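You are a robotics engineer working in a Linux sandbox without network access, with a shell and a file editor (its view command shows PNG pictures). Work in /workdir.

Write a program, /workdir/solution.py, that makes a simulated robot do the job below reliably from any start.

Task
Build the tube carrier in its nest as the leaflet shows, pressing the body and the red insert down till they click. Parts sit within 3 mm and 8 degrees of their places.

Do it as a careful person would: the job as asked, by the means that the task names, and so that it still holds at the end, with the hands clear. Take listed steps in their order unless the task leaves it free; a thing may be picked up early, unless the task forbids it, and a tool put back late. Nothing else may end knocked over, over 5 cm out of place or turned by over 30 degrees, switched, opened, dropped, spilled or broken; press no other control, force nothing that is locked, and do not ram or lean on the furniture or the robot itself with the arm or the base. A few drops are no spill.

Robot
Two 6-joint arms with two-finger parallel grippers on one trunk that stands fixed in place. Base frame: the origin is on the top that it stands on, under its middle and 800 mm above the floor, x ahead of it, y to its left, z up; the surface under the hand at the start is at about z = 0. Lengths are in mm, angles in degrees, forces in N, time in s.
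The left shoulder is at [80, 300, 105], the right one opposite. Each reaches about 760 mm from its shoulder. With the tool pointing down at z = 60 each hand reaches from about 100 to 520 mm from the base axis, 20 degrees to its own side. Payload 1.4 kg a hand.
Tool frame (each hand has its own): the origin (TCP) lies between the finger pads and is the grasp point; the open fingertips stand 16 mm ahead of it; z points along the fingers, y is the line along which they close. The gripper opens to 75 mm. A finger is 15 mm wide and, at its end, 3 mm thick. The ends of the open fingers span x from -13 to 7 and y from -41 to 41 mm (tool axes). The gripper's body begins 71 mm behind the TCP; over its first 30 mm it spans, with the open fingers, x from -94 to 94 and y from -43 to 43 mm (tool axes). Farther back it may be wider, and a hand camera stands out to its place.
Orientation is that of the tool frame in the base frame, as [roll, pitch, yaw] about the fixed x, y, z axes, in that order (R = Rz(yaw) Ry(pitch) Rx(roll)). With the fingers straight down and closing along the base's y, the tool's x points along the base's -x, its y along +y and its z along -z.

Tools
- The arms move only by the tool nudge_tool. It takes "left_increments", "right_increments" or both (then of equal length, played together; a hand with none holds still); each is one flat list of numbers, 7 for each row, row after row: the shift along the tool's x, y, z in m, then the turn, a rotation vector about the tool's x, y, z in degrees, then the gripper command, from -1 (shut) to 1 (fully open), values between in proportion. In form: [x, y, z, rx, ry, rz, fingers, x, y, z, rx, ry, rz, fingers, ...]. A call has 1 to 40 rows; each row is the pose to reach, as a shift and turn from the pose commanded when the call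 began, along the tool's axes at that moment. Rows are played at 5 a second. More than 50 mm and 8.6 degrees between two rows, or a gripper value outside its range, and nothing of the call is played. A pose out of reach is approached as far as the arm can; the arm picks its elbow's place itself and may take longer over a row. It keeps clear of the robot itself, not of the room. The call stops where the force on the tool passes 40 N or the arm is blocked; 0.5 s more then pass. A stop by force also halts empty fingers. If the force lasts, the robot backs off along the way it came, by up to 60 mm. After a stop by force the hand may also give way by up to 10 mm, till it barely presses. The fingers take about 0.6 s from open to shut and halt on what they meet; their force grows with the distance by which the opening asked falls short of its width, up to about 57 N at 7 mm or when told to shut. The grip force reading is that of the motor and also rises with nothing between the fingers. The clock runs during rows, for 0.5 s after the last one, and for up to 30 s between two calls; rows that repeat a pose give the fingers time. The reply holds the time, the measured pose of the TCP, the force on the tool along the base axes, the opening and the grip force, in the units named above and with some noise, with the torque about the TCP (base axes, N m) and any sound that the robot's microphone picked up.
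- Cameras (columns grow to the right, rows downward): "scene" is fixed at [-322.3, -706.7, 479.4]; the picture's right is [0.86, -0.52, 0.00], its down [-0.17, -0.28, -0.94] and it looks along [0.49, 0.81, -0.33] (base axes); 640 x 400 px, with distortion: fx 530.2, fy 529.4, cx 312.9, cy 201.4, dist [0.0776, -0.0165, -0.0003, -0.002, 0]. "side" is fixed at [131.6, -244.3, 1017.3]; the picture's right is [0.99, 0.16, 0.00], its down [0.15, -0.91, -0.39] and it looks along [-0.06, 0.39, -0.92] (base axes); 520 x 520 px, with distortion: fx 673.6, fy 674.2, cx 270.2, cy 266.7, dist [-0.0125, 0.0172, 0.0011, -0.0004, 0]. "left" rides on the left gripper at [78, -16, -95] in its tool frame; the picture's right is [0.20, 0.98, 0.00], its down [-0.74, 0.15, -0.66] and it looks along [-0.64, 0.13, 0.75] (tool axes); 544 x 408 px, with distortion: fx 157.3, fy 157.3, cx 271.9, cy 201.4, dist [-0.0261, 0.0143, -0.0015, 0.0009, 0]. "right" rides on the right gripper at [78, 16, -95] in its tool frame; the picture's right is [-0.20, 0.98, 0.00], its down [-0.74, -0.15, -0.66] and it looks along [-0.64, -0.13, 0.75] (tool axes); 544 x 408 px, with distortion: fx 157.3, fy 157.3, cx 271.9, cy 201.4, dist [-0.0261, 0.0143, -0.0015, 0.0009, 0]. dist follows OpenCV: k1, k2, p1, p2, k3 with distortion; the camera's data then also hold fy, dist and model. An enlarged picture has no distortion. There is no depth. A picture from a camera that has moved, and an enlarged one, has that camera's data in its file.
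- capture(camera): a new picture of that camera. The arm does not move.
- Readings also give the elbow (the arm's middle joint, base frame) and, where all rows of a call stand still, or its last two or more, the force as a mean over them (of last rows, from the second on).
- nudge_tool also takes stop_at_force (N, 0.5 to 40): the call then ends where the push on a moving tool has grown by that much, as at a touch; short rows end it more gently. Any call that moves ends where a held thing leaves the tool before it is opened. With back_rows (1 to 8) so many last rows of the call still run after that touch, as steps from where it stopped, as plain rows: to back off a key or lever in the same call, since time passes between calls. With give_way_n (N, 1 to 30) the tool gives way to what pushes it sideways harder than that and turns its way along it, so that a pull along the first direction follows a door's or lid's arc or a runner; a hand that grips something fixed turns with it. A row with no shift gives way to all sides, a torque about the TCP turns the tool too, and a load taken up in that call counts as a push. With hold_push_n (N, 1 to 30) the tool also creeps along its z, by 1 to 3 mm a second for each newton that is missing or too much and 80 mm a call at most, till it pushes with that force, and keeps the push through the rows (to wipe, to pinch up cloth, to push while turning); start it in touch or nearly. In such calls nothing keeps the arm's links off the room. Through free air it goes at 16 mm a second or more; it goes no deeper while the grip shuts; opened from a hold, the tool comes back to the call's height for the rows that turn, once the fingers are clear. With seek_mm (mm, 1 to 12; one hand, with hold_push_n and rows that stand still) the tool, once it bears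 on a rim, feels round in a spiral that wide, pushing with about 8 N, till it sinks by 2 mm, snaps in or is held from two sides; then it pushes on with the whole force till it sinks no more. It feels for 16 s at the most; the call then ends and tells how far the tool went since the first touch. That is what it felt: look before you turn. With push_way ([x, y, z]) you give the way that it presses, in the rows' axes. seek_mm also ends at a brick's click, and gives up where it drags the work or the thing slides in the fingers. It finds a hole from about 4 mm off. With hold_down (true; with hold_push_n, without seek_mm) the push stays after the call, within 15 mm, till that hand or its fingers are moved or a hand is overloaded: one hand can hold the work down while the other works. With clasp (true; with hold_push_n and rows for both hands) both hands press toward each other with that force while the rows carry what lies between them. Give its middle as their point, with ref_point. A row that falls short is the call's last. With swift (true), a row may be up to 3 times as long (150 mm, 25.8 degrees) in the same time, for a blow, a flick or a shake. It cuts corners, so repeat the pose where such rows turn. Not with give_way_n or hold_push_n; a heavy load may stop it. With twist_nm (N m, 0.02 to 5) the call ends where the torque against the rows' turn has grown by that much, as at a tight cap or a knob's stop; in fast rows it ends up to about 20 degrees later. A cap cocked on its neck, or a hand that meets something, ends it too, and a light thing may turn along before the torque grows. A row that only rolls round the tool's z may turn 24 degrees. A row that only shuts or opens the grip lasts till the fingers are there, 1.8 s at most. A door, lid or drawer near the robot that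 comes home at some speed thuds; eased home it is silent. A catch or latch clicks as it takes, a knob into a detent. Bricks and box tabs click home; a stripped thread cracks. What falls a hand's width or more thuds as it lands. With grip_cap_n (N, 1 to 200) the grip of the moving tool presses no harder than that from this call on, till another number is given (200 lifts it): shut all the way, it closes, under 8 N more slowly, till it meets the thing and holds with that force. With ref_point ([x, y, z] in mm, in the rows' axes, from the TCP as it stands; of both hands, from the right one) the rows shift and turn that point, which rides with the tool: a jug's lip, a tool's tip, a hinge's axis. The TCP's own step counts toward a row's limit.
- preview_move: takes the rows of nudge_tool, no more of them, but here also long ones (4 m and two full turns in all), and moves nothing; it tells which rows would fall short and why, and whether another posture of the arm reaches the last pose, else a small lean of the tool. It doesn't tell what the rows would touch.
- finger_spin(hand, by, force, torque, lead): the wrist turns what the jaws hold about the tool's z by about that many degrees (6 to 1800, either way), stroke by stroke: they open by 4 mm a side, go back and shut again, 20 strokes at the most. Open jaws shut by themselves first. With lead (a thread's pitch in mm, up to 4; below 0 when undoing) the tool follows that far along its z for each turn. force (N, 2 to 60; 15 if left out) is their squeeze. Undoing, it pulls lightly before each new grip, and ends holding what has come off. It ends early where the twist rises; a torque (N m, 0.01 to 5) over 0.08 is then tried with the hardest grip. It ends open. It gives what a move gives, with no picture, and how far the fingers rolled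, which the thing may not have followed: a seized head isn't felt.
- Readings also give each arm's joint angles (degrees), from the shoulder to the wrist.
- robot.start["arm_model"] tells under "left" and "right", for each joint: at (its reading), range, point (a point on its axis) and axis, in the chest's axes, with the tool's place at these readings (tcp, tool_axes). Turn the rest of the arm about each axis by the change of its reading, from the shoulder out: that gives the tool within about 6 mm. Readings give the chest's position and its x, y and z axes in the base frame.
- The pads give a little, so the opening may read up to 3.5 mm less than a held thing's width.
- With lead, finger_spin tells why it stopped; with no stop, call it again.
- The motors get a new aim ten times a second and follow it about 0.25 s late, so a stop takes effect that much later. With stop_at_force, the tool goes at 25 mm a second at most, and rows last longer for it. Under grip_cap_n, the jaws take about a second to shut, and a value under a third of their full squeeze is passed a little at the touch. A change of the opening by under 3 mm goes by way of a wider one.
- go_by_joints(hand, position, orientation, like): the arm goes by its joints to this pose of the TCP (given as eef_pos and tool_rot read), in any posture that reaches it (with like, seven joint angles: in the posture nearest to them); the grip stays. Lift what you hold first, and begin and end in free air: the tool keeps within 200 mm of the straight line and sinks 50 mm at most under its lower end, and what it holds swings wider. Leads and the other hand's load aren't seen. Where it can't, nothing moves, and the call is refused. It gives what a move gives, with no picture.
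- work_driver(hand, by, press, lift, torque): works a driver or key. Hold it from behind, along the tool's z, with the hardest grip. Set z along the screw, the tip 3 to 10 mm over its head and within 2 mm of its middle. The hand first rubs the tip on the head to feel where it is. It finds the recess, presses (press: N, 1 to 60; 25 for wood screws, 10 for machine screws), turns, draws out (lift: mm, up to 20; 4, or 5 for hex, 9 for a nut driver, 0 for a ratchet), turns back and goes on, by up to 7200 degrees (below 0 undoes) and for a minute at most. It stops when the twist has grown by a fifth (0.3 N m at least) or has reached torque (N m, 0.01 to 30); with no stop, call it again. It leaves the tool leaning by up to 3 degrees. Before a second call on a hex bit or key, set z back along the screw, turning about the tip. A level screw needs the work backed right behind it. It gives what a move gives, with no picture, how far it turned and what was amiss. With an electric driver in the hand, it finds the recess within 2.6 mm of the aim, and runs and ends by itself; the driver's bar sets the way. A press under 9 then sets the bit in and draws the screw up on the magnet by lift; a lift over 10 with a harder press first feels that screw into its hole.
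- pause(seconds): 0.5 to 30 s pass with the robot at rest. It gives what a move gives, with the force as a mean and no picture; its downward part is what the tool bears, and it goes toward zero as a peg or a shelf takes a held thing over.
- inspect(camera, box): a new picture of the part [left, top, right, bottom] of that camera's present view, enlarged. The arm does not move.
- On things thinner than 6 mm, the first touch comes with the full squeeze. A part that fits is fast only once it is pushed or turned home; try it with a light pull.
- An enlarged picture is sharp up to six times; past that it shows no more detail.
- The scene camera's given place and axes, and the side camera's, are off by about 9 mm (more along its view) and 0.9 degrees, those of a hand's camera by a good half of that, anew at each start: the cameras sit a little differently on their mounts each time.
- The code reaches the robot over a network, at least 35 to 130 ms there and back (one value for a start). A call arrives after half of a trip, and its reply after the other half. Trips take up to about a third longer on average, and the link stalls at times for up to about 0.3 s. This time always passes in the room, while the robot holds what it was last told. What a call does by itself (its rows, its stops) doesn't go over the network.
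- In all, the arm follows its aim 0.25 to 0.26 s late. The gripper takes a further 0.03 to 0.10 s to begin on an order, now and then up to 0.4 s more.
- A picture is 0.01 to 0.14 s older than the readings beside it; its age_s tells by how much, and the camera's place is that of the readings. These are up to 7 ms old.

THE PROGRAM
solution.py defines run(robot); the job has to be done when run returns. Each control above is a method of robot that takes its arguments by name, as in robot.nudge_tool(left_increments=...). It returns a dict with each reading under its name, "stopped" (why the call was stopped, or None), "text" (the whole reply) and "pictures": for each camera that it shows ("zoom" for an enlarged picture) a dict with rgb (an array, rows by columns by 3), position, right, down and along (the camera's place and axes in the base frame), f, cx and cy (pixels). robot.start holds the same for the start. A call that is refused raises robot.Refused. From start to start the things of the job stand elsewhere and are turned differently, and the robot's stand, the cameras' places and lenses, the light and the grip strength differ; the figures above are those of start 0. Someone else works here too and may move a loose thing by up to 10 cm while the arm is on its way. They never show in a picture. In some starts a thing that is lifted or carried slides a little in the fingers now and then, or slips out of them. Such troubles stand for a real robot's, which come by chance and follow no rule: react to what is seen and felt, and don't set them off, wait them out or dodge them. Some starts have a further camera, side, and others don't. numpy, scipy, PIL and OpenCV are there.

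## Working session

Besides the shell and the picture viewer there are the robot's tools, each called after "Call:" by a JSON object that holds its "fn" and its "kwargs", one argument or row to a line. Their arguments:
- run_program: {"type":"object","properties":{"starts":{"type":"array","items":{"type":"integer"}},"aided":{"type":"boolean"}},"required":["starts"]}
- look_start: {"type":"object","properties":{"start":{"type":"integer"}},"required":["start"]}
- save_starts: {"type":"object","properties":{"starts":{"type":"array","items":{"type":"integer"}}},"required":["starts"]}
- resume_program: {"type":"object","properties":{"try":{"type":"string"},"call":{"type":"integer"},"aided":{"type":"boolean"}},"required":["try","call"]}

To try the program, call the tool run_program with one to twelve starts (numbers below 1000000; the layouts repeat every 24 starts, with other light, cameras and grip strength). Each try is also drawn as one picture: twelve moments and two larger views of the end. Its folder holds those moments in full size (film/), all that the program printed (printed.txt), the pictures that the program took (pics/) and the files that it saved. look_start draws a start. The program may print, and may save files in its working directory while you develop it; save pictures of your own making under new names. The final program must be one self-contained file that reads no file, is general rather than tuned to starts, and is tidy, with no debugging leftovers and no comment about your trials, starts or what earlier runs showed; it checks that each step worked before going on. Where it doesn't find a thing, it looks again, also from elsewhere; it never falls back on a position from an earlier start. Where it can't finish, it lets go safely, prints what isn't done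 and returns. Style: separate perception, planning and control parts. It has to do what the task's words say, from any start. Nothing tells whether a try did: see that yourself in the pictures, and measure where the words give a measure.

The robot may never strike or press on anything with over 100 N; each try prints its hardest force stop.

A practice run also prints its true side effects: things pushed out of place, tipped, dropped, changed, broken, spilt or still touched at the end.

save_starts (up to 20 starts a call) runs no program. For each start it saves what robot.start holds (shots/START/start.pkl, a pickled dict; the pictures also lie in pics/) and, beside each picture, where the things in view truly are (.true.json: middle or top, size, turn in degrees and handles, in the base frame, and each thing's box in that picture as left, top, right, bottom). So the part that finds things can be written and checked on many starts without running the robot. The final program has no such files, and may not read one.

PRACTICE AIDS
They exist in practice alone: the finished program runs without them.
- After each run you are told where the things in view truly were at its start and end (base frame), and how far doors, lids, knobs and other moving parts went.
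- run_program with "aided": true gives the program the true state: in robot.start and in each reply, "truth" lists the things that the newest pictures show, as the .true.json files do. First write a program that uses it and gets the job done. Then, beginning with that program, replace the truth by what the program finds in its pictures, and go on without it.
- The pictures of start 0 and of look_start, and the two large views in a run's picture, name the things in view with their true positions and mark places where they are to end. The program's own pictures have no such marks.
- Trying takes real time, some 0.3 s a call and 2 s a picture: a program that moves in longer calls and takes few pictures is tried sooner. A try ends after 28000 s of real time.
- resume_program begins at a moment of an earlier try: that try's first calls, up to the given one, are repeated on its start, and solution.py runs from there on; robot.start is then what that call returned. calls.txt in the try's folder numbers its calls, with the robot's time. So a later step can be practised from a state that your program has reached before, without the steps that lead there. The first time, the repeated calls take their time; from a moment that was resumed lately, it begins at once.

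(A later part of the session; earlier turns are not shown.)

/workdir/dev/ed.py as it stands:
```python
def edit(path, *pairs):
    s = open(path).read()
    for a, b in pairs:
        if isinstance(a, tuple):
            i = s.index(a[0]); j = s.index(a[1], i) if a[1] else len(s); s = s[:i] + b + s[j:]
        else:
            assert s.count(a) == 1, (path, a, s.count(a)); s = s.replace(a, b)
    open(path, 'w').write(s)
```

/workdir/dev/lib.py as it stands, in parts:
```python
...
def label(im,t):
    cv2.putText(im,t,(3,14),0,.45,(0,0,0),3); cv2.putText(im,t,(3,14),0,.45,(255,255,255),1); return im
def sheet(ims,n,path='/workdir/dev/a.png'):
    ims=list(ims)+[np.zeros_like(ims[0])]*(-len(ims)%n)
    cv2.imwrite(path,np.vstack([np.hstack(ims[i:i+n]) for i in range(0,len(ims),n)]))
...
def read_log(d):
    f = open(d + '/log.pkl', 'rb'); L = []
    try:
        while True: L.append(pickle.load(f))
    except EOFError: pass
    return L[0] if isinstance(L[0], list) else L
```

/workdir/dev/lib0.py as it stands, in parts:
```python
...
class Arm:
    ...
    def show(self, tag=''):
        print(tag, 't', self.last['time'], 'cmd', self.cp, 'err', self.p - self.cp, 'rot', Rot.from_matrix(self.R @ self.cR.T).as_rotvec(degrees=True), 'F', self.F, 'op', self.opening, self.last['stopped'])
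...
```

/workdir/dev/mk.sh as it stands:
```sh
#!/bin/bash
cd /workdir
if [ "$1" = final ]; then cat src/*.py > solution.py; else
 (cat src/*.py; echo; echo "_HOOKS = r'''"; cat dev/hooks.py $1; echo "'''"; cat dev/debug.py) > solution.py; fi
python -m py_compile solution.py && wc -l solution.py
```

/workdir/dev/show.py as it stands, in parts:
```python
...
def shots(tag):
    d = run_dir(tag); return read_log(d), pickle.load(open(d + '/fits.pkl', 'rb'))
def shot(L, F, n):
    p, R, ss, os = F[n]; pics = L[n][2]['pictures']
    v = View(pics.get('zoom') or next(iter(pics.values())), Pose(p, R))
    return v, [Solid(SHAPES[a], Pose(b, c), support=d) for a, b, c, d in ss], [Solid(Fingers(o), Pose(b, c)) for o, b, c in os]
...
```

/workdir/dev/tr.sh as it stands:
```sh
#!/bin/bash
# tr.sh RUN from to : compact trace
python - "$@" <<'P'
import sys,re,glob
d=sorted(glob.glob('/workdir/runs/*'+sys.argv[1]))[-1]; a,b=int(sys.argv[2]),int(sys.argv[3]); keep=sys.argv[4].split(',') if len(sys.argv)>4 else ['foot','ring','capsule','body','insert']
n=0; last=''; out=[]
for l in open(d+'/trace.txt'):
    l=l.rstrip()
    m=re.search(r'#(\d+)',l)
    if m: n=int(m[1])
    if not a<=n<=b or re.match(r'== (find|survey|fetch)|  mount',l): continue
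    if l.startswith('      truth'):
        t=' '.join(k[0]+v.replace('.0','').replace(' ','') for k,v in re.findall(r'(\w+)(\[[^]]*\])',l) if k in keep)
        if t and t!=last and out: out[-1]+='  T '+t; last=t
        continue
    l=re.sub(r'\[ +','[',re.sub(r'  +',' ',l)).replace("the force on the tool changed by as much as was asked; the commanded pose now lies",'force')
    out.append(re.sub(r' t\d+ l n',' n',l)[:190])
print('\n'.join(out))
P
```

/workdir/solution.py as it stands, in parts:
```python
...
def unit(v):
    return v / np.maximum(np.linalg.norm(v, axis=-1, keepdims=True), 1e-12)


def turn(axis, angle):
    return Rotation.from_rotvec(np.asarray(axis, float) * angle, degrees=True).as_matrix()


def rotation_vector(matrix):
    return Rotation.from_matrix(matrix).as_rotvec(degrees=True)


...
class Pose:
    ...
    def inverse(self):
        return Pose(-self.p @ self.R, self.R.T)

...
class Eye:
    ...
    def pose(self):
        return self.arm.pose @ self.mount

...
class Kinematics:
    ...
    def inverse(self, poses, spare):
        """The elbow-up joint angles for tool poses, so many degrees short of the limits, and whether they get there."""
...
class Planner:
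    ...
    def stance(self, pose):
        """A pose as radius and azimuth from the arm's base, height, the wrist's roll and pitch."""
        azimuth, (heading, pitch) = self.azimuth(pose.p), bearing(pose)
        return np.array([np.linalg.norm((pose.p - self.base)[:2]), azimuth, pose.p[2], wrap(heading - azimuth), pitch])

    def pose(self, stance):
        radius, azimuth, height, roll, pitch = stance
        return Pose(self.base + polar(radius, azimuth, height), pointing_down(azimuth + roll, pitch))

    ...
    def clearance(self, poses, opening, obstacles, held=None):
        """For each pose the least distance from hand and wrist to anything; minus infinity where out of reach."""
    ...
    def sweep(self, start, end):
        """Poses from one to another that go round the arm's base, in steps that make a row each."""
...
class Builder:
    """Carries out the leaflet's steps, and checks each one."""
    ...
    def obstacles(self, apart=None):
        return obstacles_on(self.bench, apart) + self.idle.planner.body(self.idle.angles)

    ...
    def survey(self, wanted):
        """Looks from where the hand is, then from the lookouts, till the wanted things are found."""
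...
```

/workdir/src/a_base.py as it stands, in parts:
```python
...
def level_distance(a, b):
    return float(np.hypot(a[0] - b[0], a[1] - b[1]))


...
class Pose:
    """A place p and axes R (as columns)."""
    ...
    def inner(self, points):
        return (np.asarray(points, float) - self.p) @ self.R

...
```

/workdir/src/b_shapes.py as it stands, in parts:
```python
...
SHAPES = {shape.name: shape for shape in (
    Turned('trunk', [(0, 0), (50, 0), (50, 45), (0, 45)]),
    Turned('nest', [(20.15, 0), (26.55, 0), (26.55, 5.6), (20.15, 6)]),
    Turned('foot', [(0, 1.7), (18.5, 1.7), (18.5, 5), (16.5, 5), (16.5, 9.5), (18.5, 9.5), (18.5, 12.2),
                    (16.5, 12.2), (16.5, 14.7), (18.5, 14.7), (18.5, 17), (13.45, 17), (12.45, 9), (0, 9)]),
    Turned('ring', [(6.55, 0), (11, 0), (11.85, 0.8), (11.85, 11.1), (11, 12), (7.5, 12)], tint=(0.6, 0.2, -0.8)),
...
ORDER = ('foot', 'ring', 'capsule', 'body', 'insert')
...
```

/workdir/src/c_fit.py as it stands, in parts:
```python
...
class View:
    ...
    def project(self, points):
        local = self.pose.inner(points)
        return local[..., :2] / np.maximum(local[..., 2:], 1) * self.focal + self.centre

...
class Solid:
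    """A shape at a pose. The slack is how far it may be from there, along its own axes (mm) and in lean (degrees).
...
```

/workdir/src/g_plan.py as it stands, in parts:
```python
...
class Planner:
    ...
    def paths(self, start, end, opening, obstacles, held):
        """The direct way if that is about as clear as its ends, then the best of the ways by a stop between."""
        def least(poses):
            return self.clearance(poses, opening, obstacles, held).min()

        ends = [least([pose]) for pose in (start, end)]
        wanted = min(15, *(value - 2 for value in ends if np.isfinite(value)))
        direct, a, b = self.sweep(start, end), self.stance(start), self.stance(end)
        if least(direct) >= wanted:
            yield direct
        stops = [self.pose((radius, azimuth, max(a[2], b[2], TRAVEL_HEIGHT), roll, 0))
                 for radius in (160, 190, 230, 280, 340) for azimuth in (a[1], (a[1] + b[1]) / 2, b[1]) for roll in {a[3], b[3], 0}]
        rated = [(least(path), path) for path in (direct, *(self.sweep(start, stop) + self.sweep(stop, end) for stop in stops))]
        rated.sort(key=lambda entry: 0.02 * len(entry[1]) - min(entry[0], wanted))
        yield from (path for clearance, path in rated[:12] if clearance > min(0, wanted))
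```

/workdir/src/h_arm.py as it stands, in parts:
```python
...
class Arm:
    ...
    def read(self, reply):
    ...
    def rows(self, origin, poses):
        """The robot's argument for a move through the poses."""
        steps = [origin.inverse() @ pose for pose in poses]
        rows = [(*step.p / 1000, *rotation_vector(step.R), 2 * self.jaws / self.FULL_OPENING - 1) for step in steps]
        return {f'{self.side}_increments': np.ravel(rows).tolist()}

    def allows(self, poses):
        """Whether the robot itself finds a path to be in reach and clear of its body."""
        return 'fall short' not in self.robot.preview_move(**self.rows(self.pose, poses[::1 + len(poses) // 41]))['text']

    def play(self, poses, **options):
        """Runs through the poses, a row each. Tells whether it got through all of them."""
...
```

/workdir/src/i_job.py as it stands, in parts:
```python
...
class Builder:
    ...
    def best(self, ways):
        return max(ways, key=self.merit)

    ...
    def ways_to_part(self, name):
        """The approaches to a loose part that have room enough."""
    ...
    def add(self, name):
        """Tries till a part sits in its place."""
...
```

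```bash
cd /workdir; cat runs/031_start38/printed.txt | head -20; grep -n "SABOT\|!!" runs/031_start38/trace.txt | cut -c1-150; dev/tr.sh 031_start38 140 192 foot | cut -c1-170
```

```text
!! set_down: the way is blocked
#151 !! set_down: the way is blocked
#156 stopped in row 14 (left hand): the force on the tool changed by as muc
#189 stopped in row 3 (left hand): the held thing left the tool; the comman
#189 !! set_down: the foot is not in the fingers
#384 SABOTAGE drop body at [229.8 214.2 106.5]
#385 !! place: the body is not in the fingers
#416 stopped in row 1 (left hand): the held thing left the tool; the comman
#416 !! place: the body is not in the fingers
#465 snap
#495 SABOTAGE drop insert at [217.4 177.7  58.1]
#496 !! pick: the insert is not in the fingers
#545 snap
END calls 551 pics 165 t 656 real 1240 cpu 298 mem 191
1:SABOTAGE plan {'body': 2, 'insert': 0}
96:#43 !! place: the foot is not in the fingers
208:#99 !! set_down: the way is blocked
224:#112 !! set_down: the way is blocked
243:#125 !! set_down: the way is blocked
262:#138 !! set_down: the way is blocked
278:#151 !! set_down: the way is blocked
365:#189 !! set_down: the foot is not in the fingers
799:#384 SABOTAGE drop body at [229.8 214.2 106.5]
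802:#385 !! place: the body is not in the fingers
875:#416 !! place: the body is not in the fingers
1055:#495 SABOTAGE drop insert at [217.4 177.7  58.1]
1058:#496 !! pick: the insert is not in the fingers
#151 !! set_down: the way is blocked
== recover #151 t148
== set_down #151 t148  T f[174,50,86]
 #153 n15 d[57.6 54.4 -47.6] g0 -> p[237.5 121.8 108.1] F[0.5 0.5 -0.5] op35.1  T f[244,136,89]
 #154 n1 d[2.4 -1.7 5.3] g0 -> p[238.3 128.4 105.2] F[-0.5 -0.4 -0.1] op35.1  T f[245,142,87]
 #155 n3 d[-29.6 0.1 41.7] g0 -> p[237.4 129.5 54.1] F[0.5 0.6 -0.2] op35.1  T f[244,144,36]
 #156 n28 d[-31.8 -0.1 44.9] g0 feel -> p[240.3 130.6 38. ] F[0.6 0.4 0. ] op35.1 {'stopped': "stopped in row 14 (left hand): force on the row's line, as far along as the
 #157 n2 d[-0. -0. -0.] g47 -> p[240.3 129.8 37.6] F[0. 1. -0.5] op47.1  T f[254,145,19]
 #158 n4 d[39.7 -0.5 -54.5] g47 -> p[240.7 130.1 102. ] F[-0.1 -0.2 -0.9] op47.1
== pick foot #158 t192
== get_over foot #158 t192
 way [248.6 -40.2 105. 0. 0. ] clear 18 merit 15 open 53
 #160 n17 d[12.4 -0.3 5.4] g53 -> p[249. 138.8 107. ] F[2. 0. 0.9] op53.4
 #162 recognise near [249.4 140. 17.5] -> foot p[245.8 138. 28.9] lean[40.3 40.7] sup 0.93 axis [7. 7.1 -0.1] mid [251.8 144. 28.9] ev 64 OK
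 #163 identify [('nest', 0.76), ('foot', 0.6), ('body', 0.52)] [183. 102. 6.] -> nest p[183.3 102.4 9.8] lean[-0.6 -0.4] sup 0.86
 #164 identify [('insert', 0.91), ('body', 0.9), ('ring', 0.9), ('foot', 0.79), ('capsule', 0.75)] [222. 178. 0.] -> insert p[222.4 177.5 4.5] lean[-0.7 0.5] sup 0.93
 refreshed trunk trunk p[-4.5 -0.6 3.2] lean[0. 1.1] sup 0.80 clutter [] leaflet [346.9 272.7 10.3]
 way [247.9 -39.1 105. -5.6 0. ] clear 27 merit 2 open 33
 #166 n1 d[0.8 5.8 2. ] g33 -> p[253.1 143.9 106.5] F[-0.4 -0.8 -0.7] op35.1
== grip #166 t213
 #167 look foot p[246.3 139. 28.1] lean[40.7 40.3] sup 0.91 in tool [1.7 -7.7 78.4]
 #168 n2 d[0.7 0.4 23.9] g33 -> p[252.4 144.4 83. ] F[0.5 0.4 0.7] op33.3
 #169 look foot p[246.4 138.6 26.9] lean[40.6 40.4] sup 0.86 in tool [0.6 -7.8 56.2]
 #170 n1 d[-0. 0.3 14.6] g33 -> p[252.7 144.8 69.2] F[0.3 -0.3 0. ] op33.3
 #171 n1 d[-0.1 -0.1 0.8] g33 -> p[252.2 144.8 67.8] F[0.5 0.1 0.7] op33.3
 #172 n1 d[-0.4 0.1 -0.6] g33 -> p[252.2 145.1 67.1] F[0.2 -1.1 0. ] op33.3
 #173 look foot p[245.8 139.8 25.6] lean[40.4 40.6] sup 0.76 in tool [1. -7.9 41.6]
 #174 n1 d[0.3 0.2 2.6] g33 -> p[253.3 144.3 65.5] F[1. -0.2 -0.5] op33.3
 #175 n1 d[1.2 0.1 1. ] g33 -> p[251.9 145.9 63.4] F[0.7 -1. 0.2] op33.3
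 #176 n1 d[-0.2 -0. -1.1] g33 -> p[251.8 146.2 63.6] F[-0.9 0.2 0.9] op33.3
 #177 look foot p[246. 139.5 26.2] lean[40.6 40.4] sup 0.78 in tool [-0.4 -8.5 37.5]
 #178 n13 d[-0.9 -0. 25. ] g33 feel -> p[253.1 145.1 41.2] F[0.9 -0.2 1.4] op33.3
 #179 n1 d[0.6 -0.2 2.6] g33 -> p[252.7 145.4 37.9] F[-0.1 -0.8 0.4] op33.3
 #180 n1 d[0.2 -0.2 -0.7] g33 -> p[252.5 145.5 38. ] F[0.7 -1.5 -0.1] op33.3
 #181 look foot p[245.6 139. 24.8] lean[40.7 40.3] sup 0.73 in tool [0.5 -9.3 13.3]
 #182 n2 d[0. 0. 0.] g0 -> p[252.4 146. 37. ] F[0.4 -1. 1. ] op16.2  T f[253,145,19]
 shut True op 16.2 want 17.0 upright pitch 180
 #183 n2 d[-0.1 -0.2 -20. ] g0 -> p[250.1 147.5 54.2] F[-1.2 0.2 -0.9] op16.2  T f[252,146,36]
 #184 look || held foot p[0.4 -9.4 13.3] lean[-0.5 57.3] sup 0.68
 #185 n3 d[0.2 -0.4 -50.8] g0 -> p[250.6 146.7 104.7] F[-0.8 1.5 -1.8] op16.2  T f[253,145,86]
== set_down #185 t231  T f[253,145,87]
 #187 n26 d[169.7 130.1 -0.8] g0 -> p[221.5 358.8 107.7] F[1.4 -0.3 0. ] op16.2  T f[222,363,91]
 #188 n3 d[-0.2 0.2 50.9] g0 -> p[221.2 358.3 58. ] F[-0.1 0.3 1. ] op16.8  T f[231,367,21]
 #189 n28 d[-0.2 0.2 55. ] g0 feel -> p[221.3 357.8 54.9] F[-0.1 0.1 -0.4] op0.0 {'stopped': 'stopped in row 3 (left hand): the held thing left the tool; the commanded po
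#189 !! set_down: the foot is not in the fingers
== recover #189 t241
 #190 n2 d[0. 0. 0.] g28 -> p[221.5 358.1 55.1] F[0. -0.9 -0.7] op28.1
 #191 n3 d[0.1 -0.2 -49.9] g28 -> p[221.2 356.8 102.6] F[0.1 -0.2 -1.3] op28.1
== pick foot #191 t243
== get_over foot #191 t243
```

```bash
cd /workdir; dev/tr.sh 031_start38 40 151 foot | cut -c1-170 | grep -v "^ #[0-9]* n1 " | head -90;  python - <<'P'
exec(open('/workdir/dev/lib.py').read())
L=read_log('runs/031_start38')
for n in range(97,114):
    c,k,r=L[n]
    if c=='preview_move': print(n,len(k['left_increments'])//7,r['text'][:260])
P
```

```text
 #40 look || held foot p[0.5 0. 24.8] lean[-0.1 0. ] sup 0.79
 #41 n3 d[-1.3 -0.5 -59.7] g0 -> p[92.1 123.6 103.9] F[-0.3 0.7 -0.3] op35.6  T f[90,125,84]
== place foot #41 t42
 #43 n4 d[-57.8 62.7 -0.5] g0 -> p[174.8 107.8 109.5] F[-0.4 0.1 0. ] op0.0 {'stopped': 'stopped in row 4 (left hand): the held thing left the tool; the commanded pose is
#43 !! place: the foot is not in the fingers
== recover #43 t45
 #44 n2 d[-0. 0. -0.] g48 -> p[174.3 107.6 109.4] F[0.7 0. -0.7] op47.5
 #45 look nest p[178.8 102.2 10.6] lean[0.3 -0.6] sup 0.23 | foot [0.4 1.2 -0. ] 0.21
#45 check_seat foot False
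 #46 look nest p[178.7 102.2 10.6] lean[0.5 -0.1] sup 0.23 | foot [0.3 1. -0. ] 0.22
#46 check_seat foot False
== pick foot #46 t46
== get_over foot #46 t46
 #48 identify [('body', 0.96), ('foot', 0.96), ('ring', 0.58), ('insert', 0.53)] [234. 275. 0.] -> body p[233.2 273.8 2.3] lean[-0.4 0.4] sup 0.93
 #49 identify [('ring', 0.95), ('insert', 0.94), ('body', 0.9), ('foot', 0.83)] [235. 170. 0.] -> insert p[226.2 169.1 4.8] lean[-0.7 0.6] sup 0.91
 #50 recognise near [175.3 105.9 17.8] -> foot p[186.6 94.3 3.8] lean[9.4 1.5] sup 0.37 axis [1.6 0.3 -9.9] mid [188. 94.5 -4.6] ev -6 no
 #51 recognise near [29. 26. 14.8] -> foot p[2.4 22.8 -10.4] lean[-20.2 -16.3] sup 0.14 axis [-3.5 -2.8 -8.9] mid [-0.6 20.4 -18. ] ev -27 no
 #52 recognise near [176. 47. 14.8] -> foot p[172.7 52.8 31.1] lean[3.7 20.2] sup 0.69 axis [0.7 3.5 -9.3] mid [173.2 55.8 23.1] ev 26 no
 #53 recognise near [109. 162. 14.8] -> foot p[119.9 156.4 67.5] lean[-9.9 -14.7] sup 0.15 axis [-1.7 -2.6 -9.5] mid [118.5 154.2 59.4] ev -22 no
 #54 recognise near [132. 145. 14.8] -> foot p[147.6 172.3 -33.4] lean[-41.7 -39.3] sup 0.36 axis [-7.3 -6.9 -0.2] mid [141.4 166.5 -33.5] ev -11 no
 #56 n9 d[103.6 140.1 -15.2] g75 -> p[243.3 267.3 124.9] F[0.2 -0.5 1.4] op74.4
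 #58 recognise near [166. 58. 14.8] -> foot p[165. 54.4 19.5] lean[4.1 18.5] sup 0.70 axis [0.7 3.2 -9.4] mid [165.6 57.2 11.5] ev 61 OK
 way [259.1 -65.8 105. -31.3 42. ] clear 16 merit 4 open 53
 #60 n17 d[40.1 -214. 19.5] g53 -> p[165.9 67.8 105.1] F[0. 0.3 0.3] op52.7
 #62 recognise near [165.6 57.2 11.5] -> foot p[178.1 52.3 30.6] lean[5.3 18.4] sup 0.80 axis [0.9 3.2 -9.4] mid [178.9 55.1 22.6] ev 58 OK
 #63 identify [('nest', 0.9), ('foot', 0.87), ('body', 0.86)] [190. 93. 6.] -> nest p[189.6 95. 10.2] lean[-1.7 1.1] sup 0.79
 #64 identify [('ring', 0.95), ('insert', 0.76), ('body', 0.61), ('foot', 0.54)] [120. 33. 0.] -> ring p[122. 35.6 2.8] lean[-1.7 1.1] sup 0.92
 refreshed trunk trunk p[-4.5 -0.6 3.2] lean[0. 1.1] sup 0.80 clutter [] leaflet [343.9 272.9 0. ]
 way [266.3 -63.5 105. -31.9 42. ] clear 17 merit 4 open 53
== grip #66 t130
 #67 look foot p[180.2 52.9 30.7] lean[5.2 18.4] sup 0.67 in tool [42.3 0.6 60.5]
 #68 n2 d[17.7 0.5 34.8] g53 -> p[180.5 49. 70.7] F[-0.6 1.1 0.8] op52.7
 #71 look foot p[178.3 52.9 29. ] lean[5.2 17.3] sup 0.75 in tool [23.2 -1.7 25.6]
 #75 look foot p[177.2 52.9 28.6] lean[5.2 16.8] sup 0.76 in tool [14. -1.9 19.9]
 #79 look foot p[177.2 52.6 28.2] lean[5.2 16.7] sup 0.76 in tool [10.1 0.5 18.2]
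 #80 n8 d[13.5 0.5 7.9] g53 feel -> p[177.1 60.6 37.8] F[-0.5 0. 0.5] op52.7
 #82 look foot p[177.4 52.7 26.6] lean[5.2 18.1] sup 0.81 in tool [-2.8 0.4 11.2]
 #83 n2 d[0. -0. 0.] g0 -> p[176.7 61.5 33.3] F[0.3 -0.2 1.4] op35.1
 shut True op 35.1 want 37.0 upright pitch -119
 #84 n2 d[-17.5 0.2 -9.6] g0 -> p[175.2 57.6 47.9] F[0.4 -0.5 -0.7] op35.1  T f[173,51,28]
 #85 look || held foot p[-2.5 -0. 11.3] lean[50.2 -0.4] sup 0.68
 #86 n3 d[-38.2 3.8 -42.3] g0 -> p[177.9 57.8 104.6] F[-0.9 -1.4 -0.7] op35.1  T f[174,50,85]
== set_down #86 t148
#99 !! set_down: the way is blocked
== recover #99 t148
== set_down #99 t148  T f[174,50,86]
#112 !! set_down: the way is blocked
== recover #112 t148
== set_down #112 t148
#125 !! set_down: the way is blocked
== recover #125 t148
== set_down #125 t148
#138 !! set_down: the way is blocked
== recover #138 t148
== set_down #138 t148
#151 !! set_down: the way is blocked
== recover #151 t148
== set_down #151 t148
97 38 left hand would fall short: row 33, 34, 35, 36, 37, 38 (row 33: joint 6 at its end (1 is at the shoulder); short by 13.0 mm and 170.0 degrees; another posture of the arm reaches the last pose)
98 39 left hand would fall short: row 35, 36, 37, 38, 39 (row 35: joint 4, 6 at its end (1 is at the shoulder); short by 7.0 mm and 186.0 degrees; another posture of the arm reaches the last pose)
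99 39 left hand would fall short: row 33, 34, 35, 36, 37, 38, 39 (row 33: joint 6 at its end (1 is at the shoulder); short by 9.0 mm and 179.0 degrees; another posture of the arm reaches the last pose)
100 37 left hand would fall short: row 32 (row 32: joint 6 at its end (1 is at the shoulder); short by 6.0 mm and 189.0 degrees; another posture of the arm reaches the last pose)
101 37 left hand would fall short: row 32 (row 32: joint 6 at its end (1 is at the shoulder); short by 6.0 mm and 189.0 degrees; another posture of the arm reaches the last pose)
102 38 left hand would fall short: row 33, 34, 35, 36, 37, 38 (row 33: joint 6 at its end (1 is at the shoulder); short by 10.0 mm and 175.0 degrees; another posture of the arm reaches the last pose)
103 38 left hand would fall short: row 34 (row 34: joint 4, 6 at its end (1 is at the shoulder); short by 4.0 mm and 191.0 degrees; another posture of the arm reaches the last pose)
104 38 left hand would fall short: row 33 (row 33: joint 4 at its end (1 is at the shoulder); short by 3.0 mm and 212.0 degrees; another posture of the arm reaches the last pose)
105 38 left hand would fall short: row 33, 34, 35, 36, 37, 38 (row 33: joint 6 at its end (1 is at the shoulder); short by 10.0 mm and 173.0 degrees; another posture of the arm reaches the last pose)
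106 38 left hand would fall short: row 34 (row 34: joint 4, 6 at its end (1 is at the shoulder); short by 6.0 mm and 189.0 degrees; another posture of the arm reaches the last pose)
107 38 left hand would fall short: row 33 (row 33: joint 4 at its end (1 is at the shoulder); short by 2.0 mm and 209.0 degrees; another posture of the arm reaches the last pose)
108 38 left hand would fall short: row 33, 34, 35, 36, 37, 38 (row 33: joint 6 at its end (1 is at the shoulder); short by 11.0 mm and 172.0 degrees; another posture of the arm reaches the last pose)
109 38 left hand would fall short: row 33 (row 33: joint 4 at its end (1 is at the shoulder); short by 3.0 mm and 206.0 degrees; another posture of the arm reaches the last pose)
110 38 left hand would fall short: row 33, 34, 35, 36, 37, 38 (row 33: joint 6 at its end (1 is at the shoulder); short by 13.0 mm and 170.0 degrees; another posture of the arm reaches the last pose)
111 39 left hand would fall short: row 35, 36, 37, 38, 39 (row 35: joint 4, 6 at its end (1 is at the shoulder); short by 7.0 mm and 186.0 degrees; another posture of the arm reaches the last pose)
112 39 left hand would fall short: row 33, 34, 35, 36, 37, 38, 39 (row 33: joint 6 at its end (1 is at the shoulder); short by 9.0 mm and 179.0 degrees; another posture of the arm reaches the last pose)
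113 37 left hand would fall short: row 32 (row 32: joint 6 at its end (1 is at the shoulder); short by 6.0 mm and 189.0 degrees; another posture of the arm reaches the last pose)
```

```bash
cd /workdir; python - <<'P'
exec(open('dev/ed.py').read())
edit('src/h_arm.py',
('''        """The robot's argument for a move through the poses."""
        steps = [origin.inverse() @ pose for pose in poses]
        rows = [(*step.p / 1000, *rotation_vector(step.R), 2 * self.jaws / self.FULL_OPENING - 1) for step in steps]
        return''','''        """The robot's argument for a move through the poses. Its rotation vectors grow on beyond half a turn."""
        rows, last = [], np.zeros(3)
        for step in (origin.inverse() @ pose for pose in poses):
            twist = rotation_vector(step.R)
            last = twist - 360 * unit(twist) * (np.linalg.norm(twist - last) > 180)
            rows.append((*step.p / 1000, *last, 2 * self.jaws / self.FULL_OPENING - 1))
        return'''))
P
cat > dev/e10.py <<'P'
def run(robot):
    b = Builder(robot); arm = b.arm; pl = arm.planner
    b.survey(['nest'])
    for st in ((185, -10, 125, -105, 20), (185, -40, 125, 105, -25), (185, -10, 125, -108, 0)):
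        path = pl.sweep(arm.pose, pl.pose(st))
        rows = np.reshape(arm.rows(arm.pose, path)['left_increments'], (-1, 7))
        print(len(path), rows[-1, 3:6].round(), arm.allows(path), pl.clearance(path, 75, b.obstacles()).min().round())
        print(arm.play(path), pl.stance(arm.pose).round())
P
cat src/*.py dev/e10.py > solution.py
```

```text
(no output)
```

Call:
{"fn": "run_program", "kwargs": {
  "starts": [10],
  "aided": true
}}

```text
start 10: the program ran to its end; ended at 27 s after 12 calls; force stops 0; side effects: none; picture: runs/032_start10/film.png
truly, at the start (base frame, mm): ribbed carrier foot middle [279.0, 121.0, 9.0], turned -18.0 degrees; brass ballast ring middle [236.0, -23.0, 6.0], turned 100.0 degrees; blue chip capsule middle [181.0, 125.0, 6.0], turned -69.0 degrees; numbered carrier body middle [149.0, 168.0, 15.0], turned -100.0 degrees; red funnel insert middle [95.0, -59.0, 14.0], turned -55.0 degrees; red plug middle [377.0, -327.0, 7.0], turned -90.0 degrees; red plug middle [377.0, -263.0, 7.0], turned -90.0 degrees; blue plug middle [377.0, -393.0, 7.0], turned -90.0 degrees; green plug middle [377.0, -197.0, 7.0], turned -90.0 degrees; carrier leaflet middle [431.0, 216.0, 133.0], turned -90.0 degrees; red lead middle [250.0, -295.0, 3.0]; green plug middle [377.0, -133.0, 7.0], turned -90.0 degrees; green lead middle [250.0, -165.0, 3.0]
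truly, at the end (base frame, mm): ribbed carrier foot middle [279.0, 121.0, 9.0], turned -18.0 degrees; brass ballast ring middle [236.0, -23.0, 6.0], turned 100.0 degrees; blue chip capsule middle [181.0, 125.0, 6.0], turned -69.0 degrees; numbered carrier body middle [149.0, 168.0, 15.0], turned -100.0 degrees; red funnel insert middle [95.0, -59.0, 14.0], turned -55.0 degrees; red plug middle [377.0, -327.0, 7.0], turned -90.0 degrees; red plug middle [377.0, -263.0, 7.0], turned -90.0 degrees; blue plug middle [377.0, -393.0, 7.0], turned -90.0 degrees; green plug middle [377.0, -197.0, 7.0], turned -90.0 degrees; red lead middle [250.0, -295.0, 3.0]; carrier leaflet middle [431.0, 216.0, 133.0], turned -90.0 degrees; green plug middle [377.0, -133.0, 7.0], turned -90.0 degrees; green lead middle [250.0, -165.0, 3.0]
18 [ 18. -14. 104.] True -inf
True [ 183.  -10.  124. -106.   19.]
31 [   9.   -0. -180.] True -inf
True [185. -40. 126. 104. -25.]
31 [-39.   1. 178.] True -inf
True [ 186.  -10.  125. -107.    0.]
```

```bash
cd /workdir; sed -i 's/((185, -10, 125, -105, 20), (185, -40, 125, 105, -25), (185, -10, 125, -108, 0))/((185, -40, 125, -98, 10), (185, -10, 125, 98, -15), (185, -50, 125, -100, 0))/' dev/e10.py; cat src/*.py dev/e10.py > solution.py
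```

```text
(no output)
```

Call:
{"fn": "run_program", "kwargs": {
  "starts": [10],
  "aided": true
}}

```text
start 10: the program ran to its end; ended at 31 s after 12 calls; force stops 0; side effects: none; picture: runs/033_start10/film.png
truly, at the start (base frame, mm): ribbed carrier foot middle [279.0, 121.0, 9.0], turned -18.0 degrees; brass ballast ring middle [236.0, -23.0, 6.0], turned 100.0 degrees; blue chip capsule middle [181.0, 125.0, 6.0], turned -69.0 degrees; numbered carrier body middle [149.0, 168.0, 15.0], turned -100.0 degrees; red funnel insert middle [95.0, -59.0, 14.0], turned -55.0 degrees; red plug middle [377.0, -327.0, 7.0], turned -90.0 degrees; red plug middle [377.0, -263.0, 7.0], turned -90.0 degrees; blue plug middle [377.0, -393.0, 7.0], turned -90.0 degrees; green plug middle [377.0, -197.0, 7.0], turned -90.0 degrees; carrier leaflet middle [431.0, 216.0, 133.0], turned -90.0 degrees; red lead middle [250.0, -295.0, 3.0]; green plug middle [377.0, -133.0, 7.0], turned -90.0 degrees; green lead middle [250.0, -165.0, 3.0]
truly, at the end (base frame, mm): ribbed carrier foot middle [279.0, 121.0, 9.0], turned -18.0 degrees; brass ballast ring middle [236.0, -23.0, 6.0], turned 100.0 degrees; blue chip capsule middle [181.0, 125.0, 6.0], turned -69.0 degrees; numbered carrier body middle [149.0, 168.0, 15.0], turned -100.0 degrees; red funnel insert middle [95.0, -59.0, 14.0], turned -55.0 degrees; red plug middle [377.0, -327.0, 7.0], turned -90.0 degrees; red plug middle [377.0, -263.0, 7.0], turned -90.0 degrees; blue plug middle [377.0, -393.0, 7.0], turned -90.0 degrees; green plug middle [377.0, -197.0, 7.0], turned -90.0 degrees; red lead middle [250.0, -295.0, 3.0]; green plug middle [377.0, -133.0, 7.0], turned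 -90.0 degrees; green lead middle [250.0, -165.0, 3.0]; carrier leaflet middle [431.0, 216.0, 133.0], turned -90.0 degrees
22 [ 11.  -5. 128.] True 51.0
True [185. -40. 125. -98.   9.]
38 [  11.  -20. -223.] True 48.0
True [184. -10. 125.  97. -15.]
40 [-31.  15. 234.] True 47.0
True [ 187.  -50.  125. -100.   -0.]
```

```bash
cd /workdir; cat > dev/an41.py <<'P'
exec(open('/workdir/dev/lib.py').read())
import os,re
for d in sorted(glob.glob('/workdir/runs/0[123]*_start*')):
    if not os.path.exists(d+'/trace.txt') or not os.path.exists(d+'/log.pkl'): continue
    try: L=read_log(d)
    except Exception: continue
    if 'truth' not in L[0][2]: continue
    last={}; touched=set(); msg=[]; tilt={}
    for n,(c,k,r) in enumerate(L):
        for t in r.get('truth') or []:
            nm=t['name'].split()[-1]
            if nm not in ORDER: continue
            p=np.array(t['centre']); tilt[nm]=t.get('tilt')
            if nm in last and nm not in touched:
                if p[2]>last[nm][2]+3: touched.add(nm)
                elif level_distance(p,last[nm])>20: msg.append('%s %s->%s #%d'%(nm,last[nm][:2],p[:2],n))
            last[nm]=p
    odd={k:v for k,v in tilt.items() if v and v>3}
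    if msg or odd: print(d[14:],*msg,odd or '')
    del L
P
python dev/an41.py
```

```text
018_start14 {'foot': 20, 'ring': 90, 'capsule': 90, 'body': 90, 'insert': 180}
018_start7 insert [243. 211.]->[228. 235.] #191 {'foot': 180, 'ring': 90, 'capsule': 90, 'insert': 78}
019_start15 insert [272. 139.]->[259. 217.] #117 {'capsule': 180, 'body': 90, 'insert': 78}
025_start13 capsule [  0. 138.]->[44. 94.] #110 
025_start37 body [290.  19.]->[316.  79.] #388 
027_start17 body [148. 197.]->[119. 153.] #184 
027_start19 body [208. 219.]->[282. 223.] #72 {'body': 90, 'insert': 90}
027_start21 foot [144.  50.]->[123.  92.] #28 foot [123.  92.]->[100. 138.] #29 
027_start22 foot [91. 96.]->[129.  45.] #28 
028_start21 foot [144.  50.]->[111.  74.] #28 foot [111.  74.]->[84. 95.] #29 
029_start1 body [132. -79.]->[187. -59.] #306 body [187. -59.]->[223. -46.] #307 
029_start3 {'capsule': 56}
029_start5 {'capsule': 180}
029_start6 {'capsule': 180}
029_start7 insert [243. 209.]->[218. 214.] #332 insert [218. 214.]->[162. 225.] #333 {'capsule': 180}
029_start8 capsule [ 79. -51.]->[ 51. -93.] #107 capsule [ 51. -93.]->[  26. -132.] #108 
031_start25 foot [164. 141.]->[182. 188.] #29 foot [182. 188.]->[192. 215.] #30 
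031_start27 foot [186.  93.]->[137.  85.] #43 foot [137.  85.]->[96. 78.] #44 
```

```bash
cd /workdir; cat > dev/an42.py <<'P'
exec(open('/workdir/dev/show.py').read())
ims=[]
for tag,n in (('029_start1',156),('029_start5',124),('025_start20',135),('029_start7',161),('029_start3',347),('029_start3',242)):
    L,F=shots(tag); v,ss,_=shot(L,F,n); s=ss[0]
    uv=v.project(s.middle); half=70*v.focal/ v.pose.inner(s.middle)[2]/6.5
    k=250/half; M=np.array([[k,0,250-k*uv[0]],[0,k,250-k*uv[1]]])
    ims.append(label(cv2.warpAffine(np.clip(v.rgb[:,:,::-1],0,255).astype('uint8'),M,(500,500),flags=cv2.INTER_CUBIC),'%s %d'%(tag,n)))
sheet(ims,3)
P
python dev/an42.py
```

```text
(no output)
```

View /workdir/dev/a.png

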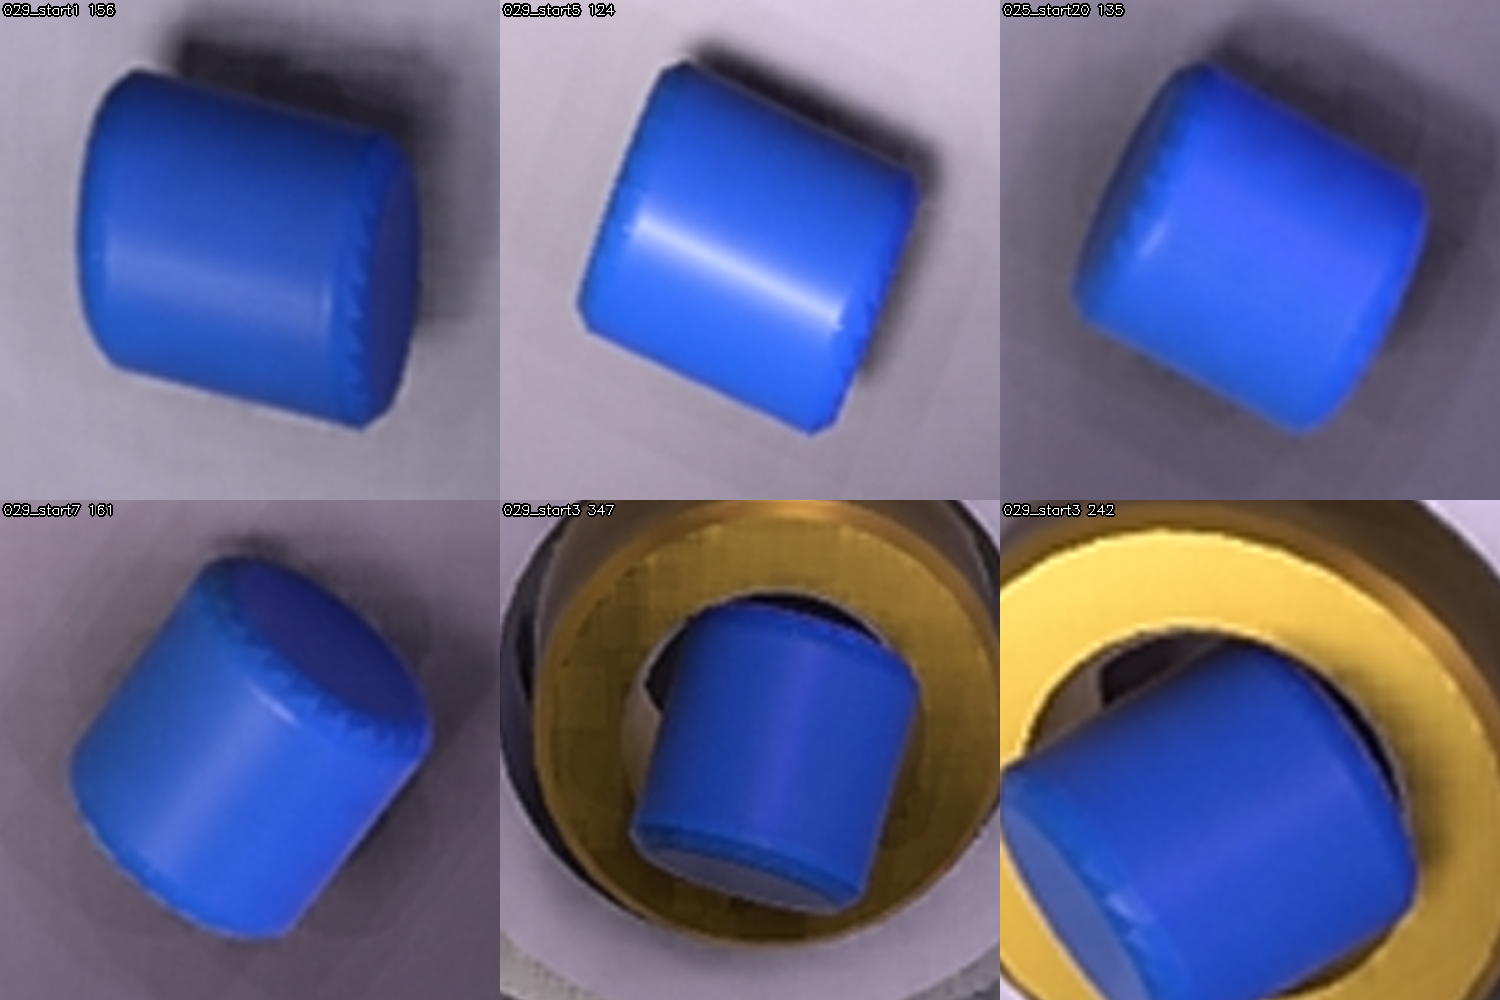

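```bash
cd /workdir; cat > dev/an43.py <<'P'
exec(open('/workdir/dev/lib.py').read())
st=read_log('/workdir/runs/029_start4')[0][2]
class R: start=st; Refused=Exception
b=Builder(R()); print(b.idle.pose.p)
b.bench.seen['nest']=Solid(SHAPES['nest'],Pose((182,100,6)))
name='ring'
for y in range(-140,-261,-20):
    row=[]
    for x in (-50,0,50,100,150,200,250):
        b.bench.seen[name]=Solid(SHAPES[name],Pose((x,y,0)))
        ways=b.ways_to_part(name)
        row.append('   none   ' if not ways else '%4.0f%3.0f c%2.0f'%(*b.arm.planner.stance(b.best(ways).hover)[3:],b.best(ways).clearance))
    print(y,*row,sep=' | ')
P
time python dev/an43.py
```

```text
[ 396.5 -296.6  119.1]
-140 |  110-10 c34 |  110-10 c37 |  110  0 c34 |  110  0 c37 |  100-10 c59 |  110-10 c51 | -120-10 c30
-160 |  110-10 c34 |  120-10 c34 |  120-10 c35 | -110-10 c34 |  110-10 c33 |  120-10 c29 |    0 20 c33
-180 |  120-10 c32 |   30 20 c27 | -120-10 c27 | -120-10 c31 |  109-20 c25 |  119-20 c30 |  119-20 c44
-200 |   10 20 c35 |  -40 20 c28 | -119-20 c31 | -119-20 c18 |  109-28 c15 |  119-28 c30 |  119-28 c33
-220 | -119-28 c57 | -119-20 c23 | -119-20 c12 | -119-28 c 7 | -119-28 c-1 |  119-28 c14 |  119-28 c13
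-240 | -119-28 c62 | -119-28 c27 |    none    |    none    |    none    |    none    |    none   
-260 |    none    |    none    |    none    |    none    |    none    |    none    |    none   
real	2m2.543s
user	1m52.506s
sys	0m10.230s
```

```bash
cd /workdir; python - <<'P'
exec(open('dev/ed.py').read())
edit('src/g_plan.py',("wanted = min(15, *(value - 2 for value in ends if np.isfinite(value)))","wanted = min([15] + [value - 2 for value in ends if np.isfinite(value)])"))
P
dev/mk.sh final; python dev/names.py solution.py; grep -n '.\{121,\}' src/*.py
```

```text
1657 solution.py
undefined: set()
unused: ['run']
src/b_shapes.py:68:        return np.maximum(-4.5 - np.maximum(0.9 * back, 1.5 * back - 28), -94), 3.3 + np.maximum(0.18 * back, 0.42 * back - 6)
src/b_shapes.py:100:    Turned('capsule', [(0, 0), (5.05, 0), (5.9, 0.9), (5.9, 11.1), (5.05, 12), (0, 12)], tint=(-0.7, 0, 0.7), reversible=True),
src/b_shapes.py:101:    Turned('body', [(13, 0), (16.2, 0), (16.2, 27.5), (14.65, 29), (10.8, 29), (9.8, 8.5), (0, 8.5), (0, 4.5), (12.4, 4.5)]),
src/b_shapes.py:102:    Turned('insert', [(6.9, 0), (8.2, 0), (9.2, 1), (9.2, 20), (13.2, 20), (13.2, 27.4), (12.6, 28), (10.25, 28), (6.9, 23)],
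src/c_fit.py:280:        axes = [fit.pose.R @ polar(np.sin(np.radians(7)), azimuth, 1) for azimuth in range(0, 360, 90)] + [fit.pose.axis]
src/c_fit.py:281:        fits += [attempt(fit.middle, unit(sign * axis), 4, 8) for axis in axes for sign in (1, -1)[:2 - shape.reversible]]
src/d_detect.py:38:    inside, around = (cv2.filter2D(tint, -1, annulus(radius, 1.5)[0]) for radius in (0.7 * shape.radius, shape.radius + 7))
src/d_detect.py:105:        outside = np.stack([(self.SLOPE * z - x) / np.hypot(1, self.SLOPE), self.span[0] - y, y - self.span[1], z - self.HEIGHT])
src/d_detect.py:121:        warp = np.column_stack([4 * frame.R[:2, 1], frame.R[:2, 0], frame.outer((offsets[0], steps[0], 0))[:2] - corner])
src/d_detect.py:122:        cos2, sin2, seen = cv2.split(cv2.warpAffine(field, warp, (len(steps), len(offsets)), flags=cv2.INTER_LINEAR | cv2.WARP_INVERSE_MAP))
src/d_detect.py:123:        sums = np.cumsum(seen * (np.maximum(cos2 * np.cos(np.radians(2 * yaw)) + sin2 * np.sin(np.radians(2 * yaw)), 0) - 0.3), axis=1)
src/d_detect.py:129:    score, _, offset, row = min((line for line in lines if line[1] == yaw and line[0] > 0.6 * best), key=lambda line: line[2])
src/e_eye.py:38:        pixels = cv2.projectPoints(local, np.zeros(3), np.zeros(3), camera_matrix(self.lens), np.array(self.lens['dist'], float))[0][:, 0]
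src/e_eye.py:183:        return level_distance(point, self.trunk.pose.p) > 40 and (self.leaflet is None or self.leaflet.distance(point) > -12)
src/e_eye.py:196:            likely = [hint for hint in hints if hint.name in wanted and hint.name not in self.seen and hint.score > hints[0].score - 0.15]
src/e_eye.py:212:        """Measures a loose part and all that stands near it anew, since the readings err differently from pose to pose."""
src/f_kin.py:33:        angles[:, 0], angles[:, 5] = azimuth * np.sign(self.axes[0, 2]), wrap(heading - azimuth) * np.sign(self.axes[5, 2])
src/f_kin.py:40:            step = np.linalg.solve(slopes @ slopes.transpose(0, 2, 1) + 25 * np.eye(6), slopes @ miss[..., None])[..., 0]
src/g_plan.py:43:    return [Post(trunk, 53, trunk[2] + 68), Post(trunk, 37, trunk[2] + 105), Rod(trunk + 100 * Z, trunk + (-190, 0, 550), 24),
src/g_plan.py:148:    LOOKOUTS = ((185, -10, 0), (185, -45, 0), (185, -85, 0), (310, -68, 0), (185, 40, 0), (320, -62, -45), (185, -28, 25),
src/g_plan.py:149:                (185, -65, 25), (330, -78, 20), (260, -30, -35), (185, -108, 0), (185, 15, -25), (260, 50, 0), (185, 75, 0))
src/g_plan.py:204:        poses = [aligned(Pose(R=pointing_down(self.azimuth(target.p) + roll, 0)), hold.pose, target) for roll in self.ROLLS]
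src/g_plan.py:205:        return [replace(way, merit=way.merit - 0.25 * abs(upright_pitch(hold))) for way in self.rate(hold, poses, room, obstacles, lift)]
src/g_plan.py:221:        """Ways to set a part down on the open table, as upright as can be and with room to lean back for the next grip."""
src/g_plan.py:241:        return [self.pose(a + share * (b - a)) @ tilts[0].toward(tilts[1], share) for share in np.arange(1, count + 1) / count]
src/g_plan.py:254:                 for radius in (160, 190, 230, 280, 340) for azimuth in (a[1], (a[1] + b[1]) / 2, b[1]) for roll in {a[3], b[3], 0}]
src/g_plan.py:255:        rated = [(least(path), path) for path in (direct, *(self.sweep(start, stop) + self.sweep(stop, end) for stop in stops))]
src/h_arm.py:52:        return 'fall short' not in self.robot.preview_move(**self.rows(self.pose, poses[::1 + len(poses) // 41]))['text']
src/h_arm.py:131:        path = next(filter(self.allows, self.planner.paths(self.pose, goal, max(self.jaws, self.opening), obstacles, self.held)), None)
src/i_job.py:32:            if arm.planner.clearance([lookout], arm.jaws, self.obstacles())[0] > 12 and arm.travel(lookout, self.obstacles()):
src/i_job.py:54:        """Looks for a thing till it is found. Failing that, the hand ends over the nest, into which it may have fallen."""
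src/i_job.py:73:        return self.best(self.arm.planner.end_approaches(hold, self.bench.seat(name), GRIP_ROOMS[0], self.obstacles('nest'), lift))
src/i_job.py:167:        target = self.line_up(lambda: hold, self.measure_part(name, 15), 2 * part.extent[1] - tips, partial(self.measure_part, name), 1.5)
src/i_job.py:209:        if not (self.bench.measure_stack(self.arm.eye, doubt) or self.bench.measure_stack(self.arm.eye, 2 * doubt + 10)):
src/i_job.py:259:        """Whether a part that has left the fingers over the nest is in its place. One with a catch has to have clicked."""
```

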